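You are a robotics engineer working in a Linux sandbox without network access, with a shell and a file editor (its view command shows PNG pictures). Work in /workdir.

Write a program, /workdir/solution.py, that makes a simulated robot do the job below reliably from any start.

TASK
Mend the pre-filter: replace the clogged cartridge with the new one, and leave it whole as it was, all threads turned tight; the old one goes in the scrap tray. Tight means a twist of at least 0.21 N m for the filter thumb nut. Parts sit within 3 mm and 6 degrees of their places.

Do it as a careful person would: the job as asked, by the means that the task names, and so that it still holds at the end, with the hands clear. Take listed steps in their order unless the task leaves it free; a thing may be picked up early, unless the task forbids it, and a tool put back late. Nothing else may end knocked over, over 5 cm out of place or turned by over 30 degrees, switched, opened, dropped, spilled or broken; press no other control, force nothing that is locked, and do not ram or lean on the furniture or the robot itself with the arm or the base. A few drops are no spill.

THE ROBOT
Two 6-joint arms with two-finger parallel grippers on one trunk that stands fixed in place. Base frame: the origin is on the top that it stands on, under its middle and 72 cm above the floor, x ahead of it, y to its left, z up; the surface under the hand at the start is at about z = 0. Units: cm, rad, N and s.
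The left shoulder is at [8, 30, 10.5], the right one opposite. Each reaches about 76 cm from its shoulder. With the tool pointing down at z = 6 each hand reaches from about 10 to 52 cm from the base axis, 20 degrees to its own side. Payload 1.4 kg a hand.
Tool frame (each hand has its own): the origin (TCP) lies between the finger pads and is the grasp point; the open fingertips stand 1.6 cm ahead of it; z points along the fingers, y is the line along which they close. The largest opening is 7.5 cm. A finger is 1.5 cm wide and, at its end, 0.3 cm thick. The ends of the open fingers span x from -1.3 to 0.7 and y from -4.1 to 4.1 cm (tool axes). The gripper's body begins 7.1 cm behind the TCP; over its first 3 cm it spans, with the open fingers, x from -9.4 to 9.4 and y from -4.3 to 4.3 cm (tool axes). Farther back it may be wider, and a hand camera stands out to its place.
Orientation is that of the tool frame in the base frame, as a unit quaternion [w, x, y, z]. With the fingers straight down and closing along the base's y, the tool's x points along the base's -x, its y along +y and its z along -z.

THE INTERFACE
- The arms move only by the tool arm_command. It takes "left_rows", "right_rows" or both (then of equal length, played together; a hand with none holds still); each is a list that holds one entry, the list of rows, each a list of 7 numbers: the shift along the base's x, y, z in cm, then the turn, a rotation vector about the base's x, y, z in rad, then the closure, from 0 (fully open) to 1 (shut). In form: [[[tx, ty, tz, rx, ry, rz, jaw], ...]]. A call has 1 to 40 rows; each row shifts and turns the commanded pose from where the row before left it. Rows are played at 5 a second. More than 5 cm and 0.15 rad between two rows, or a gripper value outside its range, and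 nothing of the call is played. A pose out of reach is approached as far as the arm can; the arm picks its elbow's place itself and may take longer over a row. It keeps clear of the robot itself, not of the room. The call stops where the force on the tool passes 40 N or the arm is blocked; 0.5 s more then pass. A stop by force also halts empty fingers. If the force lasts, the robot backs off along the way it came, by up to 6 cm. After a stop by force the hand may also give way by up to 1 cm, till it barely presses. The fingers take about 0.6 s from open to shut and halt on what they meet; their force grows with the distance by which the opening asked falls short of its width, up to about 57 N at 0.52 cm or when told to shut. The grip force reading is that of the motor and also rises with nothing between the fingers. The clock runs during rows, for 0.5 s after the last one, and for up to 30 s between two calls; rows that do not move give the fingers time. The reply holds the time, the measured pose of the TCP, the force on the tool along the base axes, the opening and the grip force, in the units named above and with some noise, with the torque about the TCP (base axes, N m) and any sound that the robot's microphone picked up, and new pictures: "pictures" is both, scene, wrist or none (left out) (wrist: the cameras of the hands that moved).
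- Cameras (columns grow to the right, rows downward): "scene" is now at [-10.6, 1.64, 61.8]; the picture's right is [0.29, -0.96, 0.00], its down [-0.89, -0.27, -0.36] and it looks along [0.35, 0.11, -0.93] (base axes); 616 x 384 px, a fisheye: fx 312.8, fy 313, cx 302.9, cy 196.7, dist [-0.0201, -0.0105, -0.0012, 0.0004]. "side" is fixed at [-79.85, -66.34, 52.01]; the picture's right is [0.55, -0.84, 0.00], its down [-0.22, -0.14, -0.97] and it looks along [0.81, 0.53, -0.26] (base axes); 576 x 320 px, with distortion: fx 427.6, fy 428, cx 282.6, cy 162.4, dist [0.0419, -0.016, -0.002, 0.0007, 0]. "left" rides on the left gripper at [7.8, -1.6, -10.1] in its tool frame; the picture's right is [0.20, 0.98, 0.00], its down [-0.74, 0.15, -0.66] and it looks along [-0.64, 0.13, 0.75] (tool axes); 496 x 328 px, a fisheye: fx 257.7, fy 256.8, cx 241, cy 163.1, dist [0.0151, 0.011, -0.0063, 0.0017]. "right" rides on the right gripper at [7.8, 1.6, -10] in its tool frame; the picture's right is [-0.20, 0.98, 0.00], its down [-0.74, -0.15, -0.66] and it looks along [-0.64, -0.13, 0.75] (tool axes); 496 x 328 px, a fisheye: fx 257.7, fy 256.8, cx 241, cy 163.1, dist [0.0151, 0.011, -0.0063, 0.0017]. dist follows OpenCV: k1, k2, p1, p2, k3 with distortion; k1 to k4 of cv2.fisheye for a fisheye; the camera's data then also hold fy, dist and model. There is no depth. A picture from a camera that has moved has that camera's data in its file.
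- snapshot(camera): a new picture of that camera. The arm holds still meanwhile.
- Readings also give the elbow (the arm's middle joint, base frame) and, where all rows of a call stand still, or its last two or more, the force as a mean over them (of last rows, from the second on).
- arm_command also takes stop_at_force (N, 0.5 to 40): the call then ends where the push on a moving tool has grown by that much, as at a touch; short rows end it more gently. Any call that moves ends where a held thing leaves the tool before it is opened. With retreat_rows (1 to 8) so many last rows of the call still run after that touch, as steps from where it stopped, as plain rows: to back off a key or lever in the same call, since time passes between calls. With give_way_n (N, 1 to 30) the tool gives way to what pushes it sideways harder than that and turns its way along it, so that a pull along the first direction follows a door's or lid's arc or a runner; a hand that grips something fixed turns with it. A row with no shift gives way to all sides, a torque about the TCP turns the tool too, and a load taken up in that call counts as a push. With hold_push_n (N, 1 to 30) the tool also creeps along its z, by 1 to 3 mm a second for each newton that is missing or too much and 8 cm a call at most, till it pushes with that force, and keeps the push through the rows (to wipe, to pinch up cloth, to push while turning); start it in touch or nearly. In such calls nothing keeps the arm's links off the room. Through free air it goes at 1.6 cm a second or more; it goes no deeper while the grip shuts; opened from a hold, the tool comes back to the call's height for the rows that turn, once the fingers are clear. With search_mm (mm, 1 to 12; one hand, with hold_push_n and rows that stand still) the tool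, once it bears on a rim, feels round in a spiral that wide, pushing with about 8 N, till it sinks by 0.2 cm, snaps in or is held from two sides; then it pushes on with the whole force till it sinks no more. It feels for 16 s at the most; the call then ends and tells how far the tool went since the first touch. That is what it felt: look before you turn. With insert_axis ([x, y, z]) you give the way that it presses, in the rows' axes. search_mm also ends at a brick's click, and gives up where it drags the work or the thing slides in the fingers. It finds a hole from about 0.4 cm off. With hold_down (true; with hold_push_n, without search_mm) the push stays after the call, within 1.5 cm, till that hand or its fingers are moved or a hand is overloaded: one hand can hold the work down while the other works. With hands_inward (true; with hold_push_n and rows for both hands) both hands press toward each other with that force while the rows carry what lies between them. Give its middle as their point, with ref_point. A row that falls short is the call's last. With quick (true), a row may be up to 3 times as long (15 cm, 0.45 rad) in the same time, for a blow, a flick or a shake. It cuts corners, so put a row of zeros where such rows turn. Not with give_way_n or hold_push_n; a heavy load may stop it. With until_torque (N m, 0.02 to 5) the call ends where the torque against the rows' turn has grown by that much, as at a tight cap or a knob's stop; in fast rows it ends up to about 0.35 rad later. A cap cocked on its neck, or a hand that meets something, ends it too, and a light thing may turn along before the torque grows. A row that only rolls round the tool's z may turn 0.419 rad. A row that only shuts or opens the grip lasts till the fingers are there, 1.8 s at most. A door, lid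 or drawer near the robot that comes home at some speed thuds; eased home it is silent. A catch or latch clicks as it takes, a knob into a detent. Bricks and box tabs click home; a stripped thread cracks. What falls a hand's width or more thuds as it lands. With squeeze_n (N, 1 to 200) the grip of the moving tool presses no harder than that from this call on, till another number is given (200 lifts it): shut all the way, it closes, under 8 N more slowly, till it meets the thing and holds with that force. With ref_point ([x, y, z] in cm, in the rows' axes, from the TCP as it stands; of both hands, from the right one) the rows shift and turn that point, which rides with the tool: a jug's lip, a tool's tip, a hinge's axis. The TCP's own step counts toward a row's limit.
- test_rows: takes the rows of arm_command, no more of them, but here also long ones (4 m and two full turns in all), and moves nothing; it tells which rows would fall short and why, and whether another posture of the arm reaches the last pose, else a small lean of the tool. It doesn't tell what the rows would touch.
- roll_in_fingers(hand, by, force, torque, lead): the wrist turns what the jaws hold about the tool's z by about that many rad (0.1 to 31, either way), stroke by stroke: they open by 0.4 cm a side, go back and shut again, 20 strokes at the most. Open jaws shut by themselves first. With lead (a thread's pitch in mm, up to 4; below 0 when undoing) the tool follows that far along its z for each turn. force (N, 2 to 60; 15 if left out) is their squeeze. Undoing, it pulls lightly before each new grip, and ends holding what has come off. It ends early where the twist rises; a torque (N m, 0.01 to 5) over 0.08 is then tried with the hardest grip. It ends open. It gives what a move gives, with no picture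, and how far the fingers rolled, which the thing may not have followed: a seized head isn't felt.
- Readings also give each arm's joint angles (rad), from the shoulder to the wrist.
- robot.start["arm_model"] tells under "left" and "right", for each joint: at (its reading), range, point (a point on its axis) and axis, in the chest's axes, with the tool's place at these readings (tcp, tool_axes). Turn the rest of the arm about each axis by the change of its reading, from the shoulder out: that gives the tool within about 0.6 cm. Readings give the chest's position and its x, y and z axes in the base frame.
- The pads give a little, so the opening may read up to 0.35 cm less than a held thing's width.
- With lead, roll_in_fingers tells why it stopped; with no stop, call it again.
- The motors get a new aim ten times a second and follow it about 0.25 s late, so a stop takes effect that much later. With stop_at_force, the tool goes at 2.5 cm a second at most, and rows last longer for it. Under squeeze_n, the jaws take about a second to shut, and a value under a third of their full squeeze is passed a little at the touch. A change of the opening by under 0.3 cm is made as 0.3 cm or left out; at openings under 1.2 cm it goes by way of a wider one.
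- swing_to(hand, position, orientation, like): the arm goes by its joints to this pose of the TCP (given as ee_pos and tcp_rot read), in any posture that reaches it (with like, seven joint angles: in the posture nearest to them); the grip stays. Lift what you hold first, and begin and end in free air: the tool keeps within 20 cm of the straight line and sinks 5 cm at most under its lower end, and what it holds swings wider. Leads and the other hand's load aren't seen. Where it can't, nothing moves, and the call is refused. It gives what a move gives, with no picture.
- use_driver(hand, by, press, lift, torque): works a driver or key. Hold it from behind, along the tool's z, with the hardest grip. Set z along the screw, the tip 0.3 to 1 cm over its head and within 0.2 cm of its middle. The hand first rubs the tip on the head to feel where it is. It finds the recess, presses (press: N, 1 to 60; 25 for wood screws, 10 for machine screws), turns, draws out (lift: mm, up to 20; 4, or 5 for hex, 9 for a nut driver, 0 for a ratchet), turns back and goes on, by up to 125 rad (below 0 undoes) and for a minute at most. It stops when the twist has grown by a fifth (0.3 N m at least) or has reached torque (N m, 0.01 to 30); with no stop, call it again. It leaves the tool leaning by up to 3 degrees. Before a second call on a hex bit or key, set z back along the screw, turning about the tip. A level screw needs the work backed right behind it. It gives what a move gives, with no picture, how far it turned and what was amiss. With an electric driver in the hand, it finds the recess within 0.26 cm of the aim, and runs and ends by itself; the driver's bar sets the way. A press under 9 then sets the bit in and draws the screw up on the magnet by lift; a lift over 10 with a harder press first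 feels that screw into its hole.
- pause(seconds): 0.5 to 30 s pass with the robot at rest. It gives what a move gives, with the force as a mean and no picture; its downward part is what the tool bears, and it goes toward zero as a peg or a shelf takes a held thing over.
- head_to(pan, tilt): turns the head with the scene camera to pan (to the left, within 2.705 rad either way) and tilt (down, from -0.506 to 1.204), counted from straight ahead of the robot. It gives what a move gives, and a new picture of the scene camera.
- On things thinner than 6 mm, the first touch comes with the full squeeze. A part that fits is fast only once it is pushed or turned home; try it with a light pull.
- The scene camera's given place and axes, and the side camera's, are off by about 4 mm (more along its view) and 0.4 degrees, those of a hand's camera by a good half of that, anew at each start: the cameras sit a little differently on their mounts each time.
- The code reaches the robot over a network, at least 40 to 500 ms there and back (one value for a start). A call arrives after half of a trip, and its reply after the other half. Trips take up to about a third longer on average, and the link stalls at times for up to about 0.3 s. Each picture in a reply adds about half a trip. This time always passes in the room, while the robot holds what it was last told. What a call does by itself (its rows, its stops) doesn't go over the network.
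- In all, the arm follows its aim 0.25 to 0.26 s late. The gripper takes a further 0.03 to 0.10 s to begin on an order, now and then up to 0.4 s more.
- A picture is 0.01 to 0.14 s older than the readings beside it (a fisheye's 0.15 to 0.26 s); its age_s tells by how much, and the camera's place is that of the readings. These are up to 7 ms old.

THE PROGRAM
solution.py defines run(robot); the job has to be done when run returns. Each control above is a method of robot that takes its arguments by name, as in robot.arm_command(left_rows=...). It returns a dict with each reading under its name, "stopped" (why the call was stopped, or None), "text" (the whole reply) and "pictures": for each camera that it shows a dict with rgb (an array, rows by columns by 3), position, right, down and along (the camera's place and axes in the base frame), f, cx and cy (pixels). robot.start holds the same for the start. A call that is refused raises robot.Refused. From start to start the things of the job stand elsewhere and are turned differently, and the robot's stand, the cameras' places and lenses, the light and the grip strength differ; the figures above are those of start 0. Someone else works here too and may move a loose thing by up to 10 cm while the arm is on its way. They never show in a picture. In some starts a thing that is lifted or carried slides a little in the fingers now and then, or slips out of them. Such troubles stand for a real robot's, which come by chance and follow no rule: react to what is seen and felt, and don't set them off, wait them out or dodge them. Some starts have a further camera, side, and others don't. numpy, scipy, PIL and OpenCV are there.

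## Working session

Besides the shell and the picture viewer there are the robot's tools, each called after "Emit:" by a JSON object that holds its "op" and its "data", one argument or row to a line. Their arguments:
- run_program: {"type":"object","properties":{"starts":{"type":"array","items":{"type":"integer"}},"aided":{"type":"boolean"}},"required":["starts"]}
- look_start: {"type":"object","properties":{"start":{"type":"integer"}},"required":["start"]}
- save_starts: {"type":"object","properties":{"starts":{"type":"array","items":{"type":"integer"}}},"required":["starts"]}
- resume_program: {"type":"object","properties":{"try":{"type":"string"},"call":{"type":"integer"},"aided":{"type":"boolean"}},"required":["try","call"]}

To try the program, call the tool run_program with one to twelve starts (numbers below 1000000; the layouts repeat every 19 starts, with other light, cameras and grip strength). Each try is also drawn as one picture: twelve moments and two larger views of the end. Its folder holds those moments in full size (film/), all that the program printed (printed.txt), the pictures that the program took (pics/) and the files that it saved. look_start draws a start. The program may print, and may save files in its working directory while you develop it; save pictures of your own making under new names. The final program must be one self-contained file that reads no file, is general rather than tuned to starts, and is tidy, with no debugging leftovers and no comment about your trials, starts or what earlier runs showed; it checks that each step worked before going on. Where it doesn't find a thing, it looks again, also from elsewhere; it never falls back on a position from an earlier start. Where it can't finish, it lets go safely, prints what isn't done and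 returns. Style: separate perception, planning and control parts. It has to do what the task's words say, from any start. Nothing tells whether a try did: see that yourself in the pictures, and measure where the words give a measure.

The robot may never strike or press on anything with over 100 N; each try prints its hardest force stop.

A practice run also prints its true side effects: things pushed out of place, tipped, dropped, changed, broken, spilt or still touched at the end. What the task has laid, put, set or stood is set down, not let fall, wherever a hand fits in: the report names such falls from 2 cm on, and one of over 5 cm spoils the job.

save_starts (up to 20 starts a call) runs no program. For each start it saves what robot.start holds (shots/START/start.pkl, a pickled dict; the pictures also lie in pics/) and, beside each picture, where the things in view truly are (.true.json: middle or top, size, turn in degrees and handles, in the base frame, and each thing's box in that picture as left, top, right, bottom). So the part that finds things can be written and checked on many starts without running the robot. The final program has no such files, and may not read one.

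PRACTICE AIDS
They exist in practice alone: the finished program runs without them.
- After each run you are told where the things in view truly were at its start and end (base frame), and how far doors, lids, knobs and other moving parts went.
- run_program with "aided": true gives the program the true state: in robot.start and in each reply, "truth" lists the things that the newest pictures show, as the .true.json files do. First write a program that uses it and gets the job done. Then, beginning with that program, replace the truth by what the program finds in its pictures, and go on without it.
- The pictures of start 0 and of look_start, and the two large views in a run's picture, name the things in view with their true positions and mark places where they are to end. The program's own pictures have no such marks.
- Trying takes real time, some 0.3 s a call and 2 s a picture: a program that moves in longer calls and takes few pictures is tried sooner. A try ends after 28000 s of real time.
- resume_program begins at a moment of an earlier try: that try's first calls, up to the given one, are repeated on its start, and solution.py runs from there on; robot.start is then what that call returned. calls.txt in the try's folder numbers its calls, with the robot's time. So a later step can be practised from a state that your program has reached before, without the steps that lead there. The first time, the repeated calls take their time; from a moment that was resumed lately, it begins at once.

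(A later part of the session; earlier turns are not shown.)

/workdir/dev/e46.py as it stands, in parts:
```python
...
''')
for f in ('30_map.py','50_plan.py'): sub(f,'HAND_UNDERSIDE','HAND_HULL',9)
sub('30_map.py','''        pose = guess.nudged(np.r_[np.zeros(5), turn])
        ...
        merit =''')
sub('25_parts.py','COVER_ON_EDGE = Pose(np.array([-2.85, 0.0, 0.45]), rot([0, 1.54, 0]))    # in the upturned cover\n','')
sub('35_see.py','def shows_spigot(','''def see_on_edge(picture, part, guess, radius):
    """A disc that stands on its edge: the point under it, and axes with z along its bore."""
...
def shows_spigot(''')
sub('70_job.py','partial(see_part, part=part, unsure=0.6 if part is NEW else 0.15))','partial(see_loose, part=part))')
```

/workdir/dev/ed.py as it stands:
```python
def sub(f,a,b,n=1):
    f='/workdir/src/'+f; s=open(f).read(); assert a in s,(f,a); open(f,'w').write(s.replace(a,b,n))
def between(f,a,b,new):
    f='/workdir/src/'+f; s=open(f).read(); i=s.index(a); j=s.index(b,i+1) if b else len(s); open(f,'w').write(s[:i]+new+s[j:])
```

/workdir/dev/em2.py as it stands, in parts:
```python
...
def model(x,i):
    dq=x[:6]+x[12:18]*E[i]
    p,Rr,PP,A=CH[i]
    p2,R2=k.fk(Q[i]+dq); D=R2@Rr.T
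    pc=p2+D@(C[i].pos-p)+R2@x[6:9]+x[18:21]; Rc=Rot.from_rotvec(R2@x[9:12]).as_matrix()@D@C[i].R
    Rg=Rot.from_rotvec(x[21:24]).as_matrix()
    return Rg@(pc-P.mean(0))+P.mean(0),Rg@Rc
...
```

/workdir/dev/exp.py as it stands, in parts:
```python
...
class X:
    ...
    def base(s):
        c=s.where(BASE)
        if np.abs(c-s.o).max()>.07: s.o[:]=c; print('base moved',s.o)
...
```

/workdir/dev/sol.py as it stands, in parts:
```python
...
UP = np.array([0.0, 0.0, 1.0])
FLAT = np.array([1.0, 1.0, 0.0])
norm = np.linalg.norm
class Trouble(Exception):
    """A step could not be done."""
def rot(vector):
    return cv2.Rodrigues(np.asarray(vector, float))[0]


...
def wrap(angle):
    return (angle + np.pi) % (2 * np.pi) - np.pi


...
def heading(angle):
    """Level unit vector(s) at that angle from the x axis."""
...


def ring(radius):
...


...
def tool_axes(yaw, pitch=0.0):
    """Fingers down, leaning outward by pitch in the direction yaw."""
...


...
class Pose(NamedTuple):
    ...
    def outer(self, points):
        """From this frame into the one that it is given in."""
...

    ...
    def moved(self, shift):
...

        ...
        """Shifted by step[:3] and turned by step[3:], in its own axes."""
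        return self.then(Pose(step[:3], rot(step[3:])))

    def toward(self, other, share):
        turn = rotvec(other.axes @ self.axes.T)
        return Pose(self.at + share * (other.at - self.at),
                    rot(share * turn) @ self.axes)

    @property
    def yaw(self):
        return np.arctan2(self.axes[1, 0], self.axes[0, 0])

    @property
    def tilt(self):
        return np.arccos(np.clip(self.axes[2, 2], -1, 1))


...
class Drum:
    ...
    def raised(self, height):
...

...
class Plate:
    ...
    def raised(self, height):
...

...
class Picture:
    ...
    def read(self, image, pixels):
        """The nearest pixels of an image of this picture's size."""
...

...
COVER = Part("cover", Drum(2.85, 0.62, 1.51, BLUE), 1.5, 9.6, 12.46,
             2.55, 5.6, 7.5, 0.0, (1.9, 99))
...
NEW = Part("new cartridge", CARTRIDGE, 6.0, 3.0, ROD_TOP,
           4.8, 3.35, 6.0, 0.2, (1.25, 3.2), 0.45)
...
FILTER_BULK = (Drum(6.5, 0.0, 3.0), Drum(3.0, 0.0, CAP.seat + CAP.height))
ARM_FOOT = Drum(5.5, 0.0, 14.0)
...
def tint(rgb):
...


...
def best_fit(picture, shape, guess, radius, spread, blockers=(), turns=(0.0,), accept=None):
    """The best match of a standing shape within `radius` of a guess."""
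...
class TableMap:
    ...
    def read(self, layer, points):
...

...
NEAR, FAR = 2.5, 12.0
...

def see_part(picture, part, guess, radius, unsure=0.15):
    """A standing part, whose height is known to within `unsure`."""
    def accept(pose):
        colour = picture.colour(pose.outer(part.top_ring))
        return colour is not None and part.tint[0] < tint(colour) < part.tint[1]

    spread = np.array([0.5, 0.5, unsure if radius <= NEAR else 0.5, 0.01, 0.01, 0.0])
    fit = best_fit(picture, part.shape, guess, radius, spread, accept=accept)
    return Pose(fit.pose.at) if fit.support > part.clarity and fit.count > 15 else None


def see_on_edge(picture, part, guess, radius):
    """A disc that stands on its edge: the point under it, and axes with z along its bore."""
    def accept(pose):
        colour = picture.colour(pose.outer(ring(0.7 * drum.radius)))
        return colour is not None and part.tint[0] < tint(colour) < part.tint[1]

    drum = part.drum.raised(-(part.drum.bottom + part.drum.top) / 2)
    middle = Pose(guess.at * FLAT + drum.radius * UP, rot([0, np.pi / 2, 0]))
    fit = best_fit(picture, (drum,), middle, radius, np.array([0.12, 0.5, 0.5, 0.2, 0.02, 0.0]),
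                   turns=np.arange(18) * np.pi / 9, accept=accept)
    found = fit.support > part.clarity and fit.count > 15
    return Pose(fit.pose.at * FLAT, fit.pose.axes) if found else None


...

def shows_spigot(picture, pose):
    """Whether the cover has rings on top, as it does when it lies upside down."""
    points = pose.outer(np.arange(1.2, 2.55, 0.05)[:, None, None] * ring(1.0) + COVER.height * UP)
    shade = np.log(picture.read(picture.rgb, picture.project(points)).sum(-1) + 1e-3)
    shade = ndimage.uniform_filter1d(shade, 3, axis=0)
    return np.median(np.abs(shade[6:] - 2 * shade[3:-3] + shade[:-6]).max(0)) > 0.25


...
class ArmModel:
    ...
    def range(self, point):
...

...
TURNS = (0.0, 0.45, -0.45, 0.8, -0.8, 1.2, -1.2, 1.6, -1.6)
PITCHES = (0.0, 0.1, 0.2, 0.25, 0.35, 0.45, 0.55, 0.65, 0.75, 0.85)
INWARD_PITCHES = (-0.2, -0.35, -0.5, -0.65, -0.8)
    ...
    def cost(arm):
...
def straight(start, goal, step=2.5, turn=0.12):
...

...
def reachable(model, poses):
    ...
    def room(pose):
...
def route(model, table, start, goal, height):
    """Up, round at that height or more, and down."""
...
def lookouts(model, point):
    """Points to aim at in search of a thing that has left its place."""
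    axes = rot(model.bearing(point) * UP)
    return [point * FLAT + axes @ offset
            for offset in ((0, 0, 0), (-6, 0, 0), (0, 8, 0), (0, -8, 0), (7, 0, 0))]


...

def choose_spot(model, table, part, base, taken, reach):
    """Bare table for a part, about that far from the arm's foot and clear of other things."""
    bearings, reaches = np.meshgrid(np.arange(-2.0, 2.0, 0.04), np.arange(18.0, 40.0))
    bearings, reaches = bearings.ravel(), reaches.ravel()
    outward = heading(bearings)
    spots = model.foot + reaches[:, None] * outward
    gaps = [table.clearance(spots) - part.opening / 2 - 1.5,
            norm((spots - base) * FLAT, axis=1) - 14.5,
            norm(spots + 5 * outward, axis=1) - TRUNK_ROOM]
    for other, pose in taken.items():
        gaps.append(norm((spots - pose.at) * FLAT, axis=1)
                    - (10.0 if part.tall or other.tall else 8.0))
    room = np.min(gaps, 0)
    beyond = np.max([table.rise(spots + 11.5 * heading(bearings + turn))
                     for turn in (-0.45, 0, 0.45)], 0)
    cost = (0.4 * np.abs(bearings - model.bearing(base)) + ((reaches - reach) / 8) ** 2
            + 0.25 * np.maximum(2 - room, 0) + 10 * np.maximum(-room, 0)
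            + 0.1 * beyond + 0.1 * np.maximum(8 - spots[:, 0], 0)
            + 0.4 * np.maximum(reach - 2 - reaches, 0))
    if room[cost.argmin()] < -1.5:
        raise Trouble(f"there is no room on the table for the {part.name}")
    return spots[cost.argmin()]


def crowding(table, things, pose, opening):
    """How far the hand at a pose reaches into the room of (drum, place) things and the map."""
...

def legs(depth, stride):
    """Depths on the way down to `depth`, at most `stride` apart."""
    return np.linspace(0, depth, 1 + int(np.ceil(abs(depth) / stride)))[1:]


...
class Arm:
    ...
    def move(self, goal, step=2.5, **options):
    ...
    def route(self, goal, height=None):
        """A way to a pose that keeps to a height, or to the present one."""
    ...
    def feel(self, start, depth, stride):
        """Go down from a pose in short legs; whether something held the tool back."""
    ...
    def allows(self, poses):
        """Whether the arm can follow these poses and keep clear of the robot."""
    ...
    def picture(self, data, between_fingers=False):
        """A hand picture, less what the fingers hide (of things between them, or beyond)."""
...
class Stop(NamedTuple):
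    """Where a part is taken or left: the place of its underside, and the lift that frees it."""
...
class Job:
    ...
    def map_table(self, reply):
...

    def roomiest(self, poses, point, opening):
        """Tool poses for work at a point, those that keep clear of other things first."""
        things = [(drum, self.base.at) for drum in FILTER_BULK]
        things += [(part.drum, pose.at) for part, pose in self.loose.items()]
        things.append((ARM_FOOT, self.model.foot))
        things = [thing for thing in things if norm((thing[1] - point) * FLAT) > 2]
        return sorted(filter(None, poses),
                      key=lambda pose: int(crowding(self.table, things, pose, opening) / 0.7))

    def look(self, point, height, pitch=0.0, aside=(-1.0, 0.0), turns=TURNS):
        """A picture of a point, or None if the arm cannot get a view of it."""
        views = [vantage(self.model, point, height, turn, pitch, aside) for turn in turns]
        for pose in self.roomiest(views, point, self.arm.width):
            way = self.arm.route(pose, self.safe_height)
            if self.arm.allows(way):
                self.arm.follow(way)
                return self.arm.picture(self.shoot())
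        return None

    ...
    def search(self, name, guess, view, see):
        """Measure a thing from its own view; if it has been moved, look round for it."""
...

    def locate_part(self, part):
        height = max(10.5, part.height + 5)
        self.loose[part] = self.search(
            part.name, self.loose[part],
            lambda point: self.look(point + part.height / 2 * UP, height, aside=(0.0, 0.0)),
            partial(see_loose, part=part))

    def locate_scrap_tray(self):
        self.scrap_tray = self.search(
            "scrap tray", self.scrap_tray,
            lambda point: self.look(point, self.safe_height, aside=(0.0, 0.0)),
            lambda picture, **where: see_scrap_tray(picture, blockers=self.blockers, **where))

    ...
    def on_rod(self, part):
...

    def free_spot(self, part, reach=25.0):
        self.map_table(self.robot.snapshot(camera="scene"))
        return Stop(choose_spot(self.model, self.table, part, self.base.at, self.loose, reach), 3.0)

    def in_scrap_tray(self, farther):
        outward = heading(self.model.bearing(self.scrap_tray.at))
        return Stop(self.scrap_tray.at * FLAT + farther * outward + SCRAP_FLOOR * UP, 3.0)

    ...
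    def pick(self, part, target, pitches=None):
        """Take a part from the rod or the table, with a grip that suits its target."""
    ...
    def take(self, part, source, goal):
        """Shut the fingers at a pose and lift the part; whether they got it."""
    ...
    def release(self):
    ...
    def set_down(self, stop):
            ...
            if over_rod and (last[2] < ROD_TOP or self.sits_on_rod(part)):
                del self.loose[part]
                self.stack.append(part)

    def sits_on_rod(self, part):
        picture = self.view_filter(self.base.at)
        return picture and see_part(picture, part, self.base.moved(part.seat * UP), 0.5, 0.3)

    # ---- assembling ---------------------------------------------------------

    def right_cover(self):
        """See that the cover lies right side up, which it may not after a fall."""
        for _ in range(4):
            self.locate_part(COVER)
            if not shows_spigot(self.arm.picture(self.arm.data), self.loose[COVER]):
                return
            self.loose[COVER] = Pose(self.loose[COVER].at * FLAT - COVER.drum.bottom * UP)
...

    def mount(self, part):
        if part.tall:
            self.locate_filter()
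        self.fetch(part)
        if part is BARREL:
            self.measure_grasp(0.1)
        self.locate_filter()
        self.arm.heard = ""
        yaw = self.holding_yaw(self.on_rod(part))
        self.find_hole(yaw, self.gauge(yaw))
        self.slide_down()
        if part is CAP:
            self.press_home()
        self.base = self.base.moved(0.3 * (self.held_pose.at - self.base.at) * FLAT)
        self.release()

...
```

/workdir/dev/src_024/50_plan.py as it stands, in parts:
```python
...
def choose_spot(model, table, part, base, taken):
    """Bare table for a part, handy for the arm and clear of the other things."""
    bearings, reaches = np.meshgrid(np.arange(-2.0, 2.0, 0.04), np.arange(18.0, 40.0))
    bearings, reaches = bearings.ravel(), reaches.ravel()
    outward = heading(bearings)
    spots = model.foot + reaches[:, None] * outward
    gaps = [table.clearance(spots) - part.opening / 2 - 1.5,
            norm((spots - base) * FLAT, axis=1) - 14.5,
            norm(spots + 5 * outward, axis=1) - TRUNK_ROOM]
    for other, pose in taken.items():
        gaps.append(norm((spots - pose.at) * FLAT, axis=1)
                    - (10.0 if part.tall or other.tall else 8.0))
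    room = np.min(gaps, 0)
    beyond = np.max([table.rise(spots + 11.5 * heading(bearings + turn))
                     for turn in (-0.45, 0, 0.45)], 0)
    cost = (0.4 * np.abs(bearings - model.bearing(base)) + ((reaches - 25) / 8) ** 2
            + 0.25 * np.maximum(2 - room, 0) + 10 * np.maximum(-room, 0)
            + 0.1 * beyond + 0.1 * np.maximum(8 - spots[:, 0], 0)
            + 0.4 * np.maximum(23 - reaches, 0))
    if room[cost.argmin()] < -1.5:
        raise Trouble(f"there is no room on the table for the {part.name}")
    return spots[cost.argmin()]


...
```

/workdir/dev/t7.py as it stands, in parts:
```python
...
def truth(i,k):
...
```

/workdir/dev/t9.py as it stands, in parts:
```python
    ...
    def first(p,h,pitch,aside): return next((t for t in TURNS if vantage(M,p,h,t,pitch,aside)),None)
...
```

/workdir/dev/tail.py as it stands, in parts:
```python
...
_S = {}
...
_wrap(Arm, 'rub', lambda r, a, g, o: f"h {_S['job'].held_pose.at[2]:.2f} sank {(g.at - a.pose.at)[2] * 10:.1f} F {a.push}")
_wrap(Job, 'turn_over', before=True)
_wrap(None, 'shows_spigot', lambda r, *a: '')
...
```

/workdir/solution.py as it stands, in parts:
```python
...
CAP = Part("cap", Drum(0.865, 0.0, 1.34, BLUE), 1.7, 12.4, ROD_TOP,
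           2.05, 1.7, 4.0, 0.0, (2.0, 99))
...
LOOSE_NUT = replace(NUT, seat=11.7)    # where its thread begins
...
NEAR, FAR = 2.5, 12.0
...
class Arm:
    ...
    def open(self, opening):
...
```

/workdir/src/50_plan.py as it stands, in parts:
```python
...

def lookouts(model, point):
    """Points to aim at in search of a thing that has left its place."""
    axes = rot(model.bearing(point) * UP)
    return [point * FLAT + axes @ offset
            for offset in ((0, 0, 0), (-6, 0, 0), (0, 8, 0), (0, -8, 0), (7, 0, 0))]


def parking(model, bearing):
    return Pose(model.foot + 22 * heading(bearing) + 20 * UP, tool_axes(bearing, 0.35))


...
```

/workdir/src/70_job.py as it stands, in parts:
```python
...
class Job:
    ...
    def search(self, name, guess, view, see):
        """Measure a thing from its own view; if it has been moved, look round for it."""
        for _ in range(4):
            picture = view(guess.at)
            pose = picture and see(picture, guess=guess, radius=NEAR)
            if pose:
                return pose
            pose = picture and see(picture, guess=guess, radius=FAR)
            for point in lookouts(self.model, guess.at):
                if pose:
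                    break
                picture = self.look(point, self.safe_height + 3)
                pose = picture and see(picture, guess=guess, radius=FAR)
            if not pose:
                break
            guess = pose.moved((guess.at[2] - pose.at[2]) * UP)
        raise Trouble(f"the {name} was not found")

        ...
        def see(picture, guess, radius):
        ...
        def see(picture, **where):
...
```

```bash
cd /workdir/dev; cat > e47.py <<'E'
from ed import *
between('35_see.py','def see_on_edge(','def shows_spigot(','''def see_on_edge(picture, part, guess, radius, possible):
    """A disc that stands on its edge: the point under it, and axes with z along its bore."""
    def accept(pose):
        return possible(pose.at) and has_tint(picture, part, pose.outer(ring(0.7 * drum.radius)))

    drum = part.drum.raised(-(part.drum.bottom + part.drum.top) / 2)
    middle = Pose(guess.at * FLAT + drum.radius * UP, rot([0, np.pi / 2, 0]))
    fit = best_fit(picture, (drum,), middle, radius, np.array([0.12, 0.5, 0.5, 0.2, 0.02, 0.0]),
                   turns=np.arange(18) * np.pi / 9, accept=accept)
    return Pose(fit.pose.at * FLAT, fit.pose.axes) if fit.support > 0.5 and fit.count > 15 else None


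def see_loose(picture, part, guess, radius, possible):
    """A part on the table; a flat one may stand on its edge at any `possible` point."""
    pose = see_part(picture, part, Pose(guess.at), radius, 0.6 if part is NEW else 0.15)
    if pose or not part.flat or (radius <= NEAR and guess.tilt < 1):
        return pose
    return see_on_edge(picture, part, guess, radius, possible)


''')
between('35_see.py','def see_part(','def see_on_edge(','''def has_tint(picture, part, points):
    colour = picture.colour(points)
    return colour is not None and part.tint[0] < tint(colour) < part.tint[1]


def see_part(picture, part, guess, radius, unsure=0.15):
    """A standing part, whose height is known to within `unsure`."""
    spread = np.array([0.5, 0.5, unsure if radius <= NEAR else 0.5, 0.01, 0.01, 0.0])
    fit = best_fit(picture, part.shape, guess, radius, spread,
                   accept=lambda pose: has_tint(picture, part, pose.outer(part.top_ring)))
    return Pose(fit.pose.at) if fit.support > part.clarity and fit.count > 15 else None


''')
sub('25_parts.py','''    @property
    def hang(self):''','''    @property
    def flat(self):
        return self.height < self.drum.radius

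    @property
    def hang(self):''')
sub('50_plan.py','''def choose_spot(model, table, part, base, taken, reach):
    """Bare table for a part, about that far from the arm's foot and clear of other things."""''',
'''def choose_spot(model, table, part, base, taken, suits):
    """Bare table for a part that `suits`, is handy for the arm and clear of other things."""''')
sub('50_plan.py','((reaches - reach) / 8) ** 2','((reaches - 25) / 8) ** 2')
sub('50_plan.py','np.maximum(reach - 2 - reaches, 0)','np.maximum(23 - reaches, 0)')
sub('50_plan.py','''    if room[cost.argmin()] < -1.5:
        raise Trouble(f"there is no room on the table for the {part.name}")
    return spots[cost.argmin()]
''','''    for index in np.argsort(cost):
        if room[index] > -1.5 and suits(spots[index]):
            return spots[index]
    raise Trouble(f"there is no room on the table for the {part.name}")
''')
sub('50_plan.py','def legs(depth','''def tipping(point, yaw, heights, first, last):
    """Tool poses that take a part, lift it, lean from one pitch to another and lower it."""
    return [Pose(point * FLAT + heights[index] * UP, tool_axes(yaw, pitch))
            for index, pitch in ((0, first), (1, first), (1, last), (2, last))]


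def ways_to_stand_up(model, point):
    """Ways to tip the upturned cover onto its edge."""
    return [tipping(point + 0.3 * heading(yaw), yaw, (1.95, 5.0, 3.0), -0.62, 0.92)
            for yaw in model.bearing(point) + np.array(TURNS[:7])]


def ways_to_lay_flat(model, part, pose):
    """The way to tip a disc off its edge, in the same sense as it is stood up."""
    bearing, bore = model.bearing(pose.at), pose.axes[:, 2]
    yaw = bearing + wrap(2 * (np.arctan2(bore[1], bore[0]) - bearing)) / 2
    return [tipping(pose.at, yaw, part.drum.radius + np.array([0.55, 1.3, 0.4]), 0.0, 0.6)]


def legs(depth''')
between('70_job.py','    def roomiest(self','    def look(self','''    def tightness(self, pose, point, opening):
        """How near the hand comes to other things, for work at a point."""
        things = [(drum, self.base.at) for drum in FILTER_BULK]
        things += [(part.drum, place.at) for part, place in self.loose.items()]
        things.append((ARM_FOOT, self.model.foot))
        things = [thing for thing in things if norm((thing[1] - point) * FLAT) > 2]
        return crowding(self.table, things, pose, opening)

    def roomiest(self, poses, point, opening):
        """Tool poses for work at a point, those that keep clear of other things first."""
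        return sorted(filter(None, poses),
                      key=lambda pose: int(self.tightness(pose, point, opening) / 0.7))

''')
between('70_job.py','    def locate_part(self','    def locate_scrap_tray','''    def in_the_open(self, point):
        return (norm((point - self.base.at) * FLAT) > 9
                and not self.table.read(self.table.large, point))

    def locate_part(self, part):
        height = max(10.5, part.height + 5)
        self.loose[part] = self.search(
            part.name, self.loose[part],
            lambda point: self.look(point + part.height / 2 * UP, height, aside=(0.0, 0.0)),
            partial(see_loose, part=part, possible=self.in_the_open))

''')
between('70_job.py','    def free_spot(self','    def in_scrap_tray','''    def free_spot(self, part, suits=lambda point: True):
        self.map_table(self.robot.snapshot(camera="scene"))
        return Stop(choose_spot(self.model, self.table, part, self.base.at, self.loose, suits), 3.0)

''')
between('70_job.py','    # ---- assembling','    def mount(self','''    # ---- after a fall -------------------------------------------------------

    def right(self, part):
        """See that a flat part does not stand on its edge, nor the cover upside down."""
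        for _ in range(8):
            self.locate_part(part)
            pose = self.loose[part]
            if pose.tilt > 1:
                self.tip(part, ways_to_lay_flat(self.model, part, pose))
            elif part is not COVER or not shows_spigot(self.arm.picture(self.arm.data), pose):
                return
            elif not self.tip(part, self.room_to_stand_up(pose.at)):
                self.shift(part, self.free_spot(part, self.room_to_stand_up))
        raise Trouble(f"the {part.name} cannot be laid right side up")

    def room_to_stand_up(self, point):
        """The ways to stand up the cover at a point that keep clear, the roomiest first."""
        def tightness(way):
            return max(self.tightness(pose, point, COVER.opening) for pose in way[::3])

        return [way for way in sorted(ways_to_stand_up(self.model, point), key=tightness)
                if tightness(way) < 1.5 and reachable(self.model, way)]

    def tip(self, part, ways):
        """Tip a part by the first of these ways that the arm allows; whether there is one."""
        arm = self.arm
        for grip, lifted, tipped, lowered in ways:
            if arm.allows(arm.route(grip) + straight(lifted, tipped) + [lowered.moved(-UP)]):
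                source = Stop(self.loose[part].at * FLAT, lifted.at[2] - grip.at[2])
                if self.take(part, source, grip):
                    arm.move(tipped)
                    arm.feel(tipped, tipped.at[2] - lowered.at[2] + 1.0, 0.4)
                    self.release()
                return True
        return False

    # ---- assembling ---------------------------------------------------------

    def shift(self, part, spot):
        self.pick(part, spot, PITCHES + INWARD_PITCHES)
        self.set_down(spot)

    def fetch(self, part):
        """Take a loose part for the rod; one that stands awkwardly is first moved."""
        if part.flat:
            self.right(part)
        try:
            self.pick(part, self.on_rod(part))
        except Awkward:
            self.shift(part, self.free_spot(part))
            self.pick(part, self.on_rod(part))

''')
sub('50_plan.py','''    return [point * FLAT + axes @ offset
            for offset in ((0, 0, 0), (-6, 0, 0), (0, 8, 0), (0, -8, 0), (7, 0, 0))]
''','''    near = [point * FLAT + axes @ offset
            for offset in ((0, 0, 0), (-6, 0, 0), (0, 8, 0), (0, -8, 0), (7, 0, 0))]
    return near
''') if 0 else None
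E
python e47.py; python build.py; sed -i "s/^_wrap(Job, 'turn_over', before=True)/_wrap(Job, 'tip', lambda r, j, p, w: f'{len(w)} ways', before=False)\n_wrap(Job, 'shift', before=True)/" tail.py; python -c "
import sol
print([(p.name,p.flat) for p in (sol.CAP,sol.NUT,sol.SEAL,sol.COVER,sol.BARREL,sol.NEW)])"; grep -n "z\b.*0.12\|grid(" sol.py | head -3; ./show.sh 015 20 515 560 150 | grep -v test_rows | head -24
```

```text
[('cap', False), ('thumb nut', True), ('seal', True), ('cover', True), ('barrel', False), ('new cartridge', False)]
57:def grid(radius, step):
60:    points = np.stack(np.meshgrid(ticks, ticks, [0.0]), -1).reshape(-1, 3)
567:    shifts, starts = grid(radius, 0.8 * step), []
#518 t=974.8 settle [  1.57 -55.79   2.76] 0.12 err [ 2.54  0.78 -1.57]
#519 t=976.7 shut 30.00 w 5.66
#520 t=979.0 pick cover ([ 19.9  -17.74   9.6 ] 4.30) [ 0.12 -0.01  2.39] w 5.66
#522 t=982.0 arm_command stopped in row 6 (right hand): the held thing left the tool
!! #523 t=982.8 TROUBLE the part slipped out of the fingers
== #524 t=982.8 recover 
#525 t=985.3 recover  ['new', 'sea', 'bar'] {'cap': array([ 21.95, -53.11,   0.08]), 'thu': array([ 11.4 , -55.65,   0.16]), 'clo': array([ 20.11, -39
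== #526 t=985.3 mount cover
#528 fit r2.5 d [0. 0. 0.] s0.00 n0
#528 fit r12.0 d [0. 0. 0.] s0.00 n0
#531 fit r12.0 d [0. 0. 0.] s0.00 n0
#534 fit r12.0 d [0. 0. 0.] s0.00 n0
#537 fit r12.0 d [0. 0. 0.] s0.00 n0
#540 fit r12.0 d [0. 0. 0.] s0.00 n0
#543 fit r12.0 d [0. 0. 0.] s0.00 n0
!! #543 t=1009.2 TROUBLE the cover was not found
Could not put on the cover: the cover was not found.
Not done: put on the cover; put on the thumb nut; tighten the thumb nut; put on the cap; check the filter
== #544 t=1009.2 leave 
== #544 t=1009.2 recover 
#545 t=1011.5 recover  ['new', 'sea', 'bar'] {'cap': array([ 21.95, -53.11,   0.08]), 'thu': array([ 11.4 , -55.65,   0.16]), 'clo': array([ 20.11, -3
calls 547 time 1014.0
```

```bash
cd /workdir/dev; cat > e48.py <<'E'
from ed import *
between('50_plan.py','def lookouts(','def parking(','''def lookouts(model, point):
    """Points to aim at in search of a thing that has left its place, the near ones first."""
    axes = rot(model.bearing(point) * UP)
    near = [point * FLAT + axes @ offset
            for offset in ((0, 0, 0), (-6, 0, 0), (0, 8, 0), (0, -8, 0), (7, 0, 0))]
    around = model.foot + 27 * heading(np.linspace(-1.5, 1.5, 7))
    return near + sorted(around, key=lambda other: norm(other - point))


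''')
sub('70_job.py','''                pose = picture and see(picture, guess=guess, radius=FAR)
            if not pose:''','''                there = guess.moved((point - guess.at) * FLAT)
                pose = picture and see(picture, guess=there, radius=FAR)
            if not pose:''')
E
python e48.py; cat > exp9.py <<'E'

def _steps(j):
    yield "a", j.survey
    yield "b", j.calibrate
    yield "c", partial(j.stow, CAP)
    yield "d", j.take_off_nut
    yield "e", partial(j.stow, COVER)
    def tilt(n):
        t = _S['R'].truth.get(n); return t and (t['tilt'], t['centre'])
    def upset():
        for _ in range(7):
            j.locate_part(COVER); pose = j.loose[COVER]
            if pose.tilt > 1: j.tip(COVER, ways_to_lay_flat(j.model, COVER, pose))
            elif shows_spigot(j.arm.picture(j.arm.data), pose): break
            elif not j.tip(COVER, j.room_to_stand_up(pose.at)): j.shift(COVER, j.free_spot(COVER, j.room_to_stand_up))
        print('>> upset', tilt('filter cover'), 't', _S['R'].t)
    def upset_nut():
        for _ in range(3):
            j.locate_part(LOOSE_NUT); pose = j.loose[LOOSE_NUT]
            if pose.tilt > 1: break
            ways = [[a, b, c, d.moved(-0.7 * UP)] for a, b, c, d in j.room_to_stand_up(pose.at)]
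            if not j.tip(LOOSE_NUT, ways): j.shift(LOOSE_NUT, j.free_spot(LOOSE_NUT, j.room_to_stand_up))
        print('>> upset nut', tilt('filter thumb nut'), 't', _S['R'].t)
    yield "upset", upset
    yield "f", partial(j.mount, COVER)
    yield "upset nut", upset_nut
    def right_nut():
        j.right(LOOSE_NUT); print('>> righted nut', tilt('filter thumb nut'), 't', _S['R'].t)
    yield "g", right_nut
Job.steps = _steps
E
cat tail.py exp9.py > exp9t.py; python build.py exp9t; cp ../solution.py data/sol_031.py; python - <<'E'
g={'__name__':'m'}; exec(open('/workdir/solution.py').read(),g); print('ok')
E
awk 'length>100' ../src/*.py
```

```text
ok
```

Emit:
{"op": "run_program", "data": {
  "starts": [62,63,64,65,66,67,68,72],
  "aided": true
}}

```text
start 62: the program ran to its end; ended at 694 s after 358 calls; force stops 0; side effects: none; picture: runs/031_start62/film.png
truly, at the start (base frame, cm): water filter base middle [11.4, 2.6, 6.6], turned -101.0 degrees; new cartridge middle [18.2, 23.5, 3.5], turned -88.0 degrees; filter barrel middle [11.4, 2.6, 6.6], turned -101.0 degrees; filter cover middle [11.4, 2.6, 10.3], turned -101.0 degrees; filter thumb nut middle [11.4, 2.6, 11.7], turned -101.0 degrees; rod cap middle [11.4, 2.6, 13.3], turned -101.0 degrees; clogged cartridge middle [11.4, 2.6, 6.0], turned -101.0 degrees; scrap tray top [20.9, -18.6, 0.4], turned -89.0 degrees; scrap tray middle [20.9, -18.6, 1.3], turned -89.0 degrees; blue cartridge tray middle [18.2, 23.5, 1.1], turned -88.0 degrees; water filter leaflet middle [47.2, 3.0, 13.3], turned -99.0 degrees; flat batteries drawer middle [67.7, 18.8, 30.4], slid to 0.0 (shut 0.0, open 9.0); spare pegs drawer middle [67.7, 9.6, 30.4], slid to 0.0 (shut 0.0, open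 9.0); coat buttons drawer middle [67.7, 18.8, 37.0], slid to 0.0 (shut 0.0, open 9.0); odds and ends drawer middle [67.7, -8.8, 30.4], slid to 0.0 (shut 0.0, open 9.0); rechargeable battery middle [66.3, -10.5, 38.1], turned 90.0 degrees
truly, at the end (base frame, cm): water filter base middle [11.4, 2.6, 6.6], turned -101.0 degrees; new cartridge middle [18.2, 23.5, 3.5], turned -88.0 degrees; filter barrel middle [11.3, 2.6, 6.6], turned -101.0 degrees; filter cover middle [11.3, 2.6, 10.4], turned 115.0 degrees; filter thumb nut middle [30.8, 27.9, 0.6], turned -56.0 degrees; rod cap middle [24.7, 12.2, 0.9], turned -134.0 degrees; clogged cartridge middle [11.4, 2.6, 6.0], turned -101.0 degrees; scrap tray top [20.9, -18.6, 0.4], turned -89.0 degrees; blue cartridge tray middle [18.2, 23.5, 1.1], turned -88.0 degrees; scrap tray middle [20.9, -18.6, 1.3], turned -89.0 degrees
truly, parts that move: flat batteries drawer slides from 0 (shut) to 90 (open) mm: 0 at the start, 0 to 0 on the way, 0 at the end; spare pegs drawer slides from 0 (shut) to 90 (open) mm: 0 at the start, 0 to 0 on the way, 0 at the end; coat buttons drawer slides from 0 (shut) to 90 (open) mm: 0 at the start, 0 to 0 on the way, 0 at the end; odds and ends drawer slides from 0 (shut) to 90 (open) mm: 0 at the start, 0 to 0 on the way, 0 at the end; spare batteries drawer slides from 0 (shut) to 90 (open) mm: 0 at the start, 0 to 0 on the way, 0 at the end; rubber bands drawer slides from 0 (shut) to 90 (open) mm: 0 at the start, 0 to 0 on the way, 0 at the end
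>> upset (180, [27.8, 44.9, 0.8]) t 466.2
>> upset nut (90, [31.4, 28.7, 1.4]) t 653.4
>> righted nut (180, [30.8, 27.9, 0.6]) t 686.8
The filter is whole and tight, with the new cartridge in it.

start 63: the program ran to its end; ended at 607 s after 321 calls; force stops 0; side effects: none; picture: runs/031_start63/film.png
truly, at the start (base frame, cm): water filter base middle [9.6, 14.1, 6.6], turned -82.0 degrees; new cartridge middle [19.8, 29.8, 3.5], turned -89.0 degrees; filter barrel middle [9.6, 14.1, 6.6], turned -82.0 degrees; filter cover middle [9.6, 14.1, 10.3], turned -82.0 degrees; filter thumb nut middle [9.6, 14.1, 11.7], turned -82.0 degrees; rod cap middle [9.6, 14.1, 13.3], turned -82.0 degrees; clogged cartridge middle [9.6, 14.1, 6.0], turned -82.0 degrees; scrap tray top [23.0, -18.9, 0.4], turned -87.0 degrees; scrap tray middle [23.0, -18.9, 1.3], turned -87.0 degrees; blue cartridge tray middle [19.8, 29.8, 1.1], turned -89.0 degrees; water filter leaflet middle [48.1, -5.1, 13.3], turned -92.0 degrees; flat batteries drawer middle [67.7, 18.8, 30.4], slid to 0.0 (shut 0.0, open 9.0); white linen tray middle [49.5, -34.0, -18.2], turned -90.0 degrees; coat buttons drawer middle [67.7, 18.8, 37.0], slid to 0.0 (shut 0.0, open 9.0); spare pegs drawer middle [67.7, 9.6, 30.4], slid to 0.0 (shut 0.0, open 9.0); tap washers drawer middle [67.7, 9.6, 37.0], slid to 0.0 (shut 0.0, open 9.0)
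truly, at the end (base frame, cm): water filter base middle [9.6, 14.1, 6.6], turned -82.0 degrees; new cartridge middle [19.8, 29.8, 3.5], turned -89.0 degrees; filter barrel middle [9.6, 14.1, 6.6], turned -82.0 degrees; filter cover middle [9.6, 14.1, 10.4], turned 18.0 degrees; filter thumb nut middle [32.0, 24.4, 0.6], turned -151.0 degrees; rod cap middle [26.2, 13.7, 0.9], turned -44.0 degrees; clogged cartridge middle [9.6, 14.1, 6.0], turned -82.0 degrees; scrap tray top [23.0, -18.9, 0.4], turned -87.0 degrees; blue cartridge tray middle [19.8, 29.8, 1.1], turned -89.0 degrees; scrap tray middle [23.0, -18.9, 1.3], turned -87.0 degrees
truly, parts that move: flat batteries drawer slides from 0 (shut) to 90 (open) mm: 0 at the start, 0 to 0 on the way, 0 at the end; coat buttons drawer slides from 0 (shut) to 90 (open) mm: 0 at the start, 0 to 0 on the way, 0 at the end; spare pegs drawer slides from 0 (shut) to 90 (open) mm: 0 at the start, 0 to 0 on the way, 0 at the end; tap washers drawer slides from 0 (shut) to 90 (open) mm: 0 at the start, 0 to 0 on the way, 0 at the end
>> upset (180, [24.3, 4.5, 0.8]) t 389.8
>> upset nut (90, [32.6, 25.0, 1.4]) t 567.6
>> righted nut (180, [32.0, 24.4, 0.6]) t 599.2
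The filter is whole and tight, with the new cartridge in it.

start 64: the program ran to its end; ended at 694 s after 366 calls; force stops 0; side effects: none; picture: runs/031_start64/film.png
truly, at the start (base frame, cm): water filter base middle [18.2, -4.3, 6.6], turned -136.0 degrees; new cartridge middle [16.5, 19.3, 3.5], turned -82.0 degrees; cartridge seal middle [18.2, -4.3, 9.6], turned -136.0 degrees; filter barrel middle [18.2, -4.3, 6.6], turned -136.0 degrees; filter cover middle [18.2, -4.3, 10.3], turned -136.0 degrees; filter thumb nut middle [18.2, -4.3, 11.7], turned -136.0 degrees; rod cap middle [18.2, -4.3, 13.3], turned -136.0 degrees; clogged cartridge middle [18.2, -4.3, 6.0], turned -136.0 degrees; scrap tray top [21.7, -24.3, 0.4], turned -85.0 degrees; scrap tray middle [21.7, -24.3, 1.3], turned -85.0 degrees; water filter leaflet middle [42.1, -5.6, 13.3], turned -94.0 degrees; blue cartridge tray middle [16.5, 19.3, 1.1], turned -82.0 degrees; flat batteries drawer middle [67.7, 13.8, 30.4], slid to 0.0 (shut 0.0, open 9.0); coat buttons drawer middle [67.7, 13.8, 37.0], slid to 0.0 (shut 0.0, open 9.0); spare pegs drawer middle [67.7, 4.6, 30.4], slid to 0.0 (shut 0.0, open 9.0); odds and ends drawer middle [67.7, -13.8, 30.4], slid to 0.0 (shut 0.0, open 9.0)
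truly, at the end (base frame, cm): water filter base middle [18.2, -4.3, 6.6], turned -136.0 degrees; new cartridge middle [16.5, 19.3, 3.5], turned -82.0 degrees; cartridge seal middle [18.2, -4.3, 9.6], turned -136.0 degrees; filter barrel middle [18.2, -4.3, 6.6], turned -136.0 degrees; filter cover middle [18.1, -4.3, 10.4], turned 80.0 degrees; filter thumb nut middle [27.5, -45.6, 0.6], turned 145.0 degrees; rod cap middle [30.6, -35.1, 0.9], turned 148.0 degrees; clogged cartridge middle [18.2, -4.3, 6.0], turned -136.0 degrees; scrap tray top [21.7, -24.3, 0.4], turned -85.0 degrees; scrap tray middle [21.7, -24.3, 1.3], turned -85.0 degrees; blue cartridge tray middle [16.5, 19.3, 1.1], turned -82.0 degrees
truly, parts that move: flat batteries drawer slides from 0 (shut) to 90 (open) mm: 0 at the start, 0 to 0 on the way, 0 at the end; coat buttons drawer slides from 0 (shut) to 90 (open) mm: 0 at the start, 0 to 0 on the way, 0 at the end; spare pegs drawer slides from 0 (shut) to 90 (open) mm: 0 at the start, 0 to 0 on the way, 0 at the end; odds and ends drawer slides from 0 (shut) to 90 (open) mm: 0 at the start, 0 to 0 on the way, 0 at the end
!! #153 t=312.1 TROUBLE the part slipped out of the fingers
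>> upset (180, [23.3, -51.0, 0.8]) t 434.3
!! #245 t=467.0 TROUBLE the part slipped out of the fingers
>> upset nut (90, [27.3, -46.3, 1.4]) t 655.5
>> righted nut (180, [27.5, -45.6, 0.6]) t 687.5
The filter is whole and tight, with the new cartridge in it.

start 65: the program ran to its end; ended at 653 s after 363 calls; force stops 0; side effects: none; picture: runs/031_start65/film.png
truly, at the start (base frame, cm): water filter base middle [15.7, 12.7, 6.6], turned -52.0 degrees; new cartridge middle [20.2, 29.4, 3.5], turned -91.0 degrees; cartridge seal middle [15.7, 12.7, 9.6], turned -52.0 degrees; filter barrel middle [15.7, 12.7, 6.6], turned -52.0 degrees; filter cover middle [15.7, 12.7, 10.3], turned -52.0 degrees; filter thumb nut middle [15.7, 12.7, 11.7], turned -52.0 degrees; rod cap middle [15.7, 12.7, 13.3], turned -52.0 degrees; clogged cartridge middle [15.7, 12.7, 6.0], turned -52.0 degrees; scrap tray top [20.5, -20.0, 0.4], turned -90.0 degrees; blue cartridge tray middle [20.2, 29.4, 1.1], turned -91.0 degrees; scrap tray middle [20.5, -20.0, 1.3], turned -90.0 degrees; water filter leaflet middle [44.2, 0.4, 13.3], turned -107.0 degrees; flat batteries drawer middle [67.7, 18.8, 30.4], slid to 0.0 (shut 0.0, open 9.0); spare pegs drawer middle [67.7, 9.6, 30.4], slid to 0.0 (shut 0.0, open 9.0); odds and ends drawer middle [67.7, -8.8, 30.4], slid to 0.0 (shut 0.0, open 9.0); coat buttons drawer middle [67.7, 18.8, 37.0], slid to 0.0 (shut 0.0, open 9.0)
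truly, at the end (base frame, cm): water filter base middle [15.7, 12.7, 6.6], turned -52.0 degrees; new cartridge middle [20.2, 29.4, 3.5], turned -91.0 degrees; cartridge seal middle [15.7, 12.7, 9.6], turned -52.0 degrees; filter barrel middle [15.7, 12.7, 6.6], turned -52.0 degrees; filter cover middle [15.7, 12.7, 10.4], turned -36.0 degrees; filter thumb nut middle [33.6, 31.1, 0.6], turned -40.0 degrees; rod cap middle [29.3, 21.2, 0.9], turned -11.0 degrees; clogged cartridge middle [15.7, 12.7, 6.0], turned -52.0 degrees; scrap tray top [20.5, -20.0, 0.4], turned -90.0 degrees; blue cartridge tray middle [20.2, 29.4, 1.1], turned -91.0 degrees; scrap tray middle [20.5, -20.0, 1.3], turned -90.0 degrees
truly, parts that move: flat batteries drawer slides from 0 (shut) to 90 (open) mm: 0 at the start, 0 to 0 on the way, 0 at the end; spare pegs drawer slides from 0 (shut) to 90 (open) mm: 0 at the start, 0 to 0 on the way, 0 at the end; odds and ends drawer slides from 0 (shut) to 90 (open) mm: 0 at the start, 0 to 0 on the way, 0 at the end; coat buttons drawer slides from 0 (shut) to 90 (open) mm: 0 at the start, 0 to 0 on the way, 0 at the end; spare batteries drawer slides from 0 (shut) to 90 (open) mm: 0 at the start, 0 to 0 on the way, 0 at the end; rubber bands drawer slides from 0 (shut) to 90 (open) mm: 0 at the start, 0 to 0 on the way, 0 at the end
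>> upset (180, [30.1, 42.7, 0.8]) t 428.9
>> upset nut (90, [33.9, 30.4, 1.4]) t 611.7
>> righted nut (180, [33.6, 31.1, 0.6]) t 645.7
The filter is whole and tight, with the new cartridge in it.

start 66: the program ran to its end; ended at 619 s after 354 calls; force stops 0; side effects: none; picture: runs/031_start66/film.png
truly, at the start (base frame, cm): water filter base middle [15.4, 13.5, 6.6], turned -53.0 degrees; new cartridge middle [19.6, 39.1, 3.5], turned -100.0 degrees; filter barrel middle [15.4, 13.5, 6.6], turned -53.0 degrees; filter cover middle [15.4, 13.5, 10.3], turned -53.0 degrees; filter thumb nut middle [15.4, 13.5, 11.7], turned -53.0 degrees; rod cap middle [15.4, 13.5, 13.3], turned -53.0 degrees; clogged cartridge middle [15.4, 13.5, 6.0], turned -53.0 degrees; scrap tray top [21.6, -9.1, 0.4], turned -84.0 degrees; blue cartridge tray middle [19.6, 39.1, 1.1], turned -100.0 degrees; water filter leaflet middle [48.1, 6.7, 13.3], turned -71.0 degrees; scrap tray middle [21.6, -9.1, 1.3], turned -84.0 degrees; flat batteries drawer middle [67.7, 28.8, 30.4], slid to 0.0 (shut 0.0, open 9.0); spare pegs drawer middle [67.7, 19.6, 30.4], slid to 0.0 (shut 0.0, open 9.0); coat buttons drawer middle [67.7, 28.8, 37.0], slid to 0.0 (shut 0.0, open 9.0); rubber bands drawer middle [67.7, 10.4, 30.4], slid to 0.0 (shut 0.0, open 9.0); tap washers drawer middle [67.7, 19.6, 37.0], slid to 0.0 (shut 0.0, open 9.0)
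truly, at the end (base frame, cm): water filter base middle [15.4, 13.5, 6.6], turned -53.0 degrees; new cartridge middle [19.6, 39.1, 3.5], turned -100.0 degrees; filter barrel middle [15.4, 13.5, 6.6], turned -53.0 degrees; filter cover middle [15.4, 13.5, 10.7], turned -65.0 degrees; filter thumb nut middle [32.2, 42.7, 0.6], turned -107.0 degrees; rod cap middle [29.8, 31.8, 0.9], turned 13.0 degrees; clogged cartridge middle [15.4, 13.5, 6.0], turned -53.0 degrees; scrap tray top [21.6, -9.1, 0.4], turned -84.0 degrees; blue cartridge tray middle [19.6, 39.1, 1.1], turned -100.0 degrees
truly, parts that move: flat batteries drawer slides from 0 (shut) to 90 (open) mm: 0 at the start, 0 to 0 on the way, 0 at the end; spare pegs drawer slides from 0 (shut) to 90 (open) mm: 0 at the start, 0 to 0 on the way, 0 at the end; coat buttons drawer slides from 0 (shut) to 90 (open) mm: 0 at the start, 0 to 0 on the way, 0 at the end; rubber bands drawer slides from 0 (shut) to 90 (open) mm: 0 at the start, 0 to 0 on the way, 0 at the end; tap washers drawer slides from 0 (shut) to 90 (open) mm: 0 at the start, 0 to 0 on the way, 0 at the end
>> upset (180, [10.4, 53.6, 0.8]) t 416.8
>> upset nut (90, [32.3, 43.5, 1.4]) t 582.7
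>> righted nut (180, [32.2, 42.7, 0.6]) t 613.1
The filter is whole and tight, with the new cartridge in it.

start 67: the program ran to its end; ended at 585 s after 346 calls; force stops 0; side effects: none; picture: runs/031_start67/film.png
truly, at the start (base frame, cm): water filter base middle [15.0, 17.7, 6.6], turned -21.0 degrees; new cartridge middle [17.8, 44.0, 3.5], turned -71.0 degrees; cartridge seal middle [15.0, 17.7, 9.6], turned -21.0 degrees; filter barrel middle [15.0, 17.7, 6.6], turned -21.0 degrees; filter cover middle [15.0, 17.7, 10.3], turned -21.0 degrees; filter thumb nut middle [15.0, 17.7, 11.7], turned -21.0 degrees; rod cap middle [15.0, 17.7, 13.3], turned -21.0 degrees; clogged cartridge middle [15.0, 17.7, 6.0], turned -21.0 degrees; scrap tray top [20.5, 0.0, 0.4], turned -90.0 degrees; water filter leaflet middle [41.8, 23.3, 13.3], turned -81.0 degrees; blue cartridge tray middle [17.8, 44.0, 1.1], turned -71.0 degrees; scrap tray middle [20.5, 0.0, 1.3], turned -90.0 degrees; white linen tray middle [49.5, -14.0, -18.2], turned -90.0 degrees; spare pegs drawer middle [67.7, 29.6, 30.4], slid to 0.0 (shut 0.0, open 9.0); rubber bands drawer middle [67.7, 20.4, 30.4], slid to 0.0 (shut 0.0, open 9.0); flat batteries drawer middle [67.7, 38.8, 30.4], slid to 0.0 (shut 0.0, open 9.0)
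truly, at the end (base frame, cm): water filter base middle [15.0, 17.7, 6.6], turned -21.0 degrees; new cartridge middle [17.8, 44.0, 3.5], turned -71.0 degrees; cartridge seal middle [15.0, 17.7, 9.6], turned -21.0 degrees; filter barrel middle [15.0, 17.7, 6.6], turned -21.0 degrees; filter cover middle [15.0, 17.7, 10.4], turned 77.0 degrees; filter thumb nut middle [11.6, 55.0, 0.6], turned -99.0 degrees; rod cap middle [10.6, 2.8, 0.9], turned -22.0 degrees; clogged cartridge middle [15.0, 17.7, 6.0], turned -21.0 degrees; scrap tray top [20.5, 0.0, 0.4], turned -90.0 degrees; blue cartridge tray middle [17.8, 44.0, 1.1], turned -71.0 degrees; water filter leaflet middle [41.8, 23.3, 13.3], turned -81.0 degrees
truly, parts that move: spare pegs drawer slides from 0 (shut) to 90 (open) mm: 0 at the start, 0 to 0 on the way, 0 at the end; rubber bands drawer slides from 0 (shut) to 90 (open) mm: 0 at the start, 0 to 0 on the way, 0 at the end; flat batteries drawer slides from 0 (shut) to 90 (open) mm: 0 at the start, 0 to 0 on the way, 0 at the end; tap washers drawer slides from 0 (shut) to 90 (open) mm: 0 at the start, 0 to 0 on the way, 0 at the end
>> upset (180, [20.3, 57.3, 0.8]) t 378.9
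>> upset nut (90, [12.7, 55.4, 1.4]) t 550.6
>> righted nut (180, [11.6, 55.0, 0.6]) t 580.0
The filter is whole and tight, with the new cartridge in it.

start 68: the simulator could not run this start; take another

start 72: the program ran to its end; ended at 671 s after 366 calls; force stops 0; side effects: none; picture: runs/031_start72/film.png
truly, at the start (base frame, cm): water filter base middle [17.0, -8.5, 6.6], turned -74.0 degrees; new cartridge middle [20.5, 25.0, 3.5], turned -90.0 degrees; filter barrel middle [17.0, -8.5, 6.6], turned -74.0 degrees; filter cover middle [17.0, -8.5, 10.3], turned -74.0 degrees; filter thumb nut middle [17.0, -8.5, 11.7], turned -74.0 degrees; rod cap middle [17.0, -8.5, 13.3], turned -74.0 degrees; clogged cartridge middle [17.0, -8.5, 6.0], turned -74.0 degrees; scrap tray top [21.9, -24.4, 0.4], turned -87.0 degrees; scrap tray middle [21.9, -24.4, 1.3], turned -87.0 degrees; blue cartridge tray middle [20.5, 25.0, 1.1], turned -90.0 degrees; water filter leaflet middle [44.8, -5.1, 13.3], turned -91.0 degrees; flat batteries drawer middle [67.7, 13.8, 30.4], slid to 0.0 (shut 0.0, open 9.0); coat buttons drawer middle [67.7, 13.8, 37.0], slid to 0.0 (shut 0.0, open 9.0); spare pegs drawer middle [67.7, 4.6, 30.4], slid to 0.0 (shut 0.0, open 9.0); odds and ends drawer middle [67.7, -13.8, 30.4], slid to 0.0 (shut 0.0, open 9.0); tap washers drawer middle [67.7, 4.6, 37.0], slid to 0.0 (shut 0.0, open 9.0)
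truly, at the end (base frame, cm): water filter base middle [17.0, -8.5, 6.6], turned -74.0 degrees; new cartridge middle [20.5, 25.0, 3.5], turned -90.0 degrees; filter barrel middle [17.0, -8.5, 6.6], turned -74.0 degrees; filter cover middle [17.0, -8.4, 10.4], turned -95.0 degrees; filter thumb nut middle [27.1, -45.0, 0.6], turned -37.0 degrees; rod cap middle [30.4, -36.0, 0.9], turned -151.0 degrees; clogged cartridge middle [17.0, -8.5, 6.0], turned -74.0 degrees; scrap tray top [21.9, -24.4, 0.4], turned -87.0 degrees; blue cartridge tray middle [20.5, 25.0, 1.1], turned -90.0 degrees; scrap tray middle [21.9, -24.4, 1.3], turned -87.0 degrees
truly, parts that move: flat batteries drawer slides from 0 (shut) to 90 (open) mm: 0 at the start, 0 to 0 on the way, 0 at the end; coat buttons drawer slides from 0 (shut) to 90 (open) mm: 0 at the start, 0 to 0 on the way, 0 at the end; spare pegs drawer slides from 0 (shut) to 90 (open) mm: 0 at the start, 0 to 0 on the way, 0 at the end; odds and ends drawer slides from 0 (shut) to 90 (open) mm: 0 at the start, 0 to 0 on the way, 0 at the end; tap washers drawer slides from 0 (shut) to 90 (open) mm: 0 at the start, 0 to 0 on the way, 0 at the end
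>> upset (180, [35.8, -45.3, 0.8]) t 378.2
>> upset nut (90, [28.0, -44.6, 1.4]) t 633.1
>> righted nut (180, [27.1, -45.0, 0.6]) t 664.9
The filter is whole and tight, with the new cartridge in it.
```

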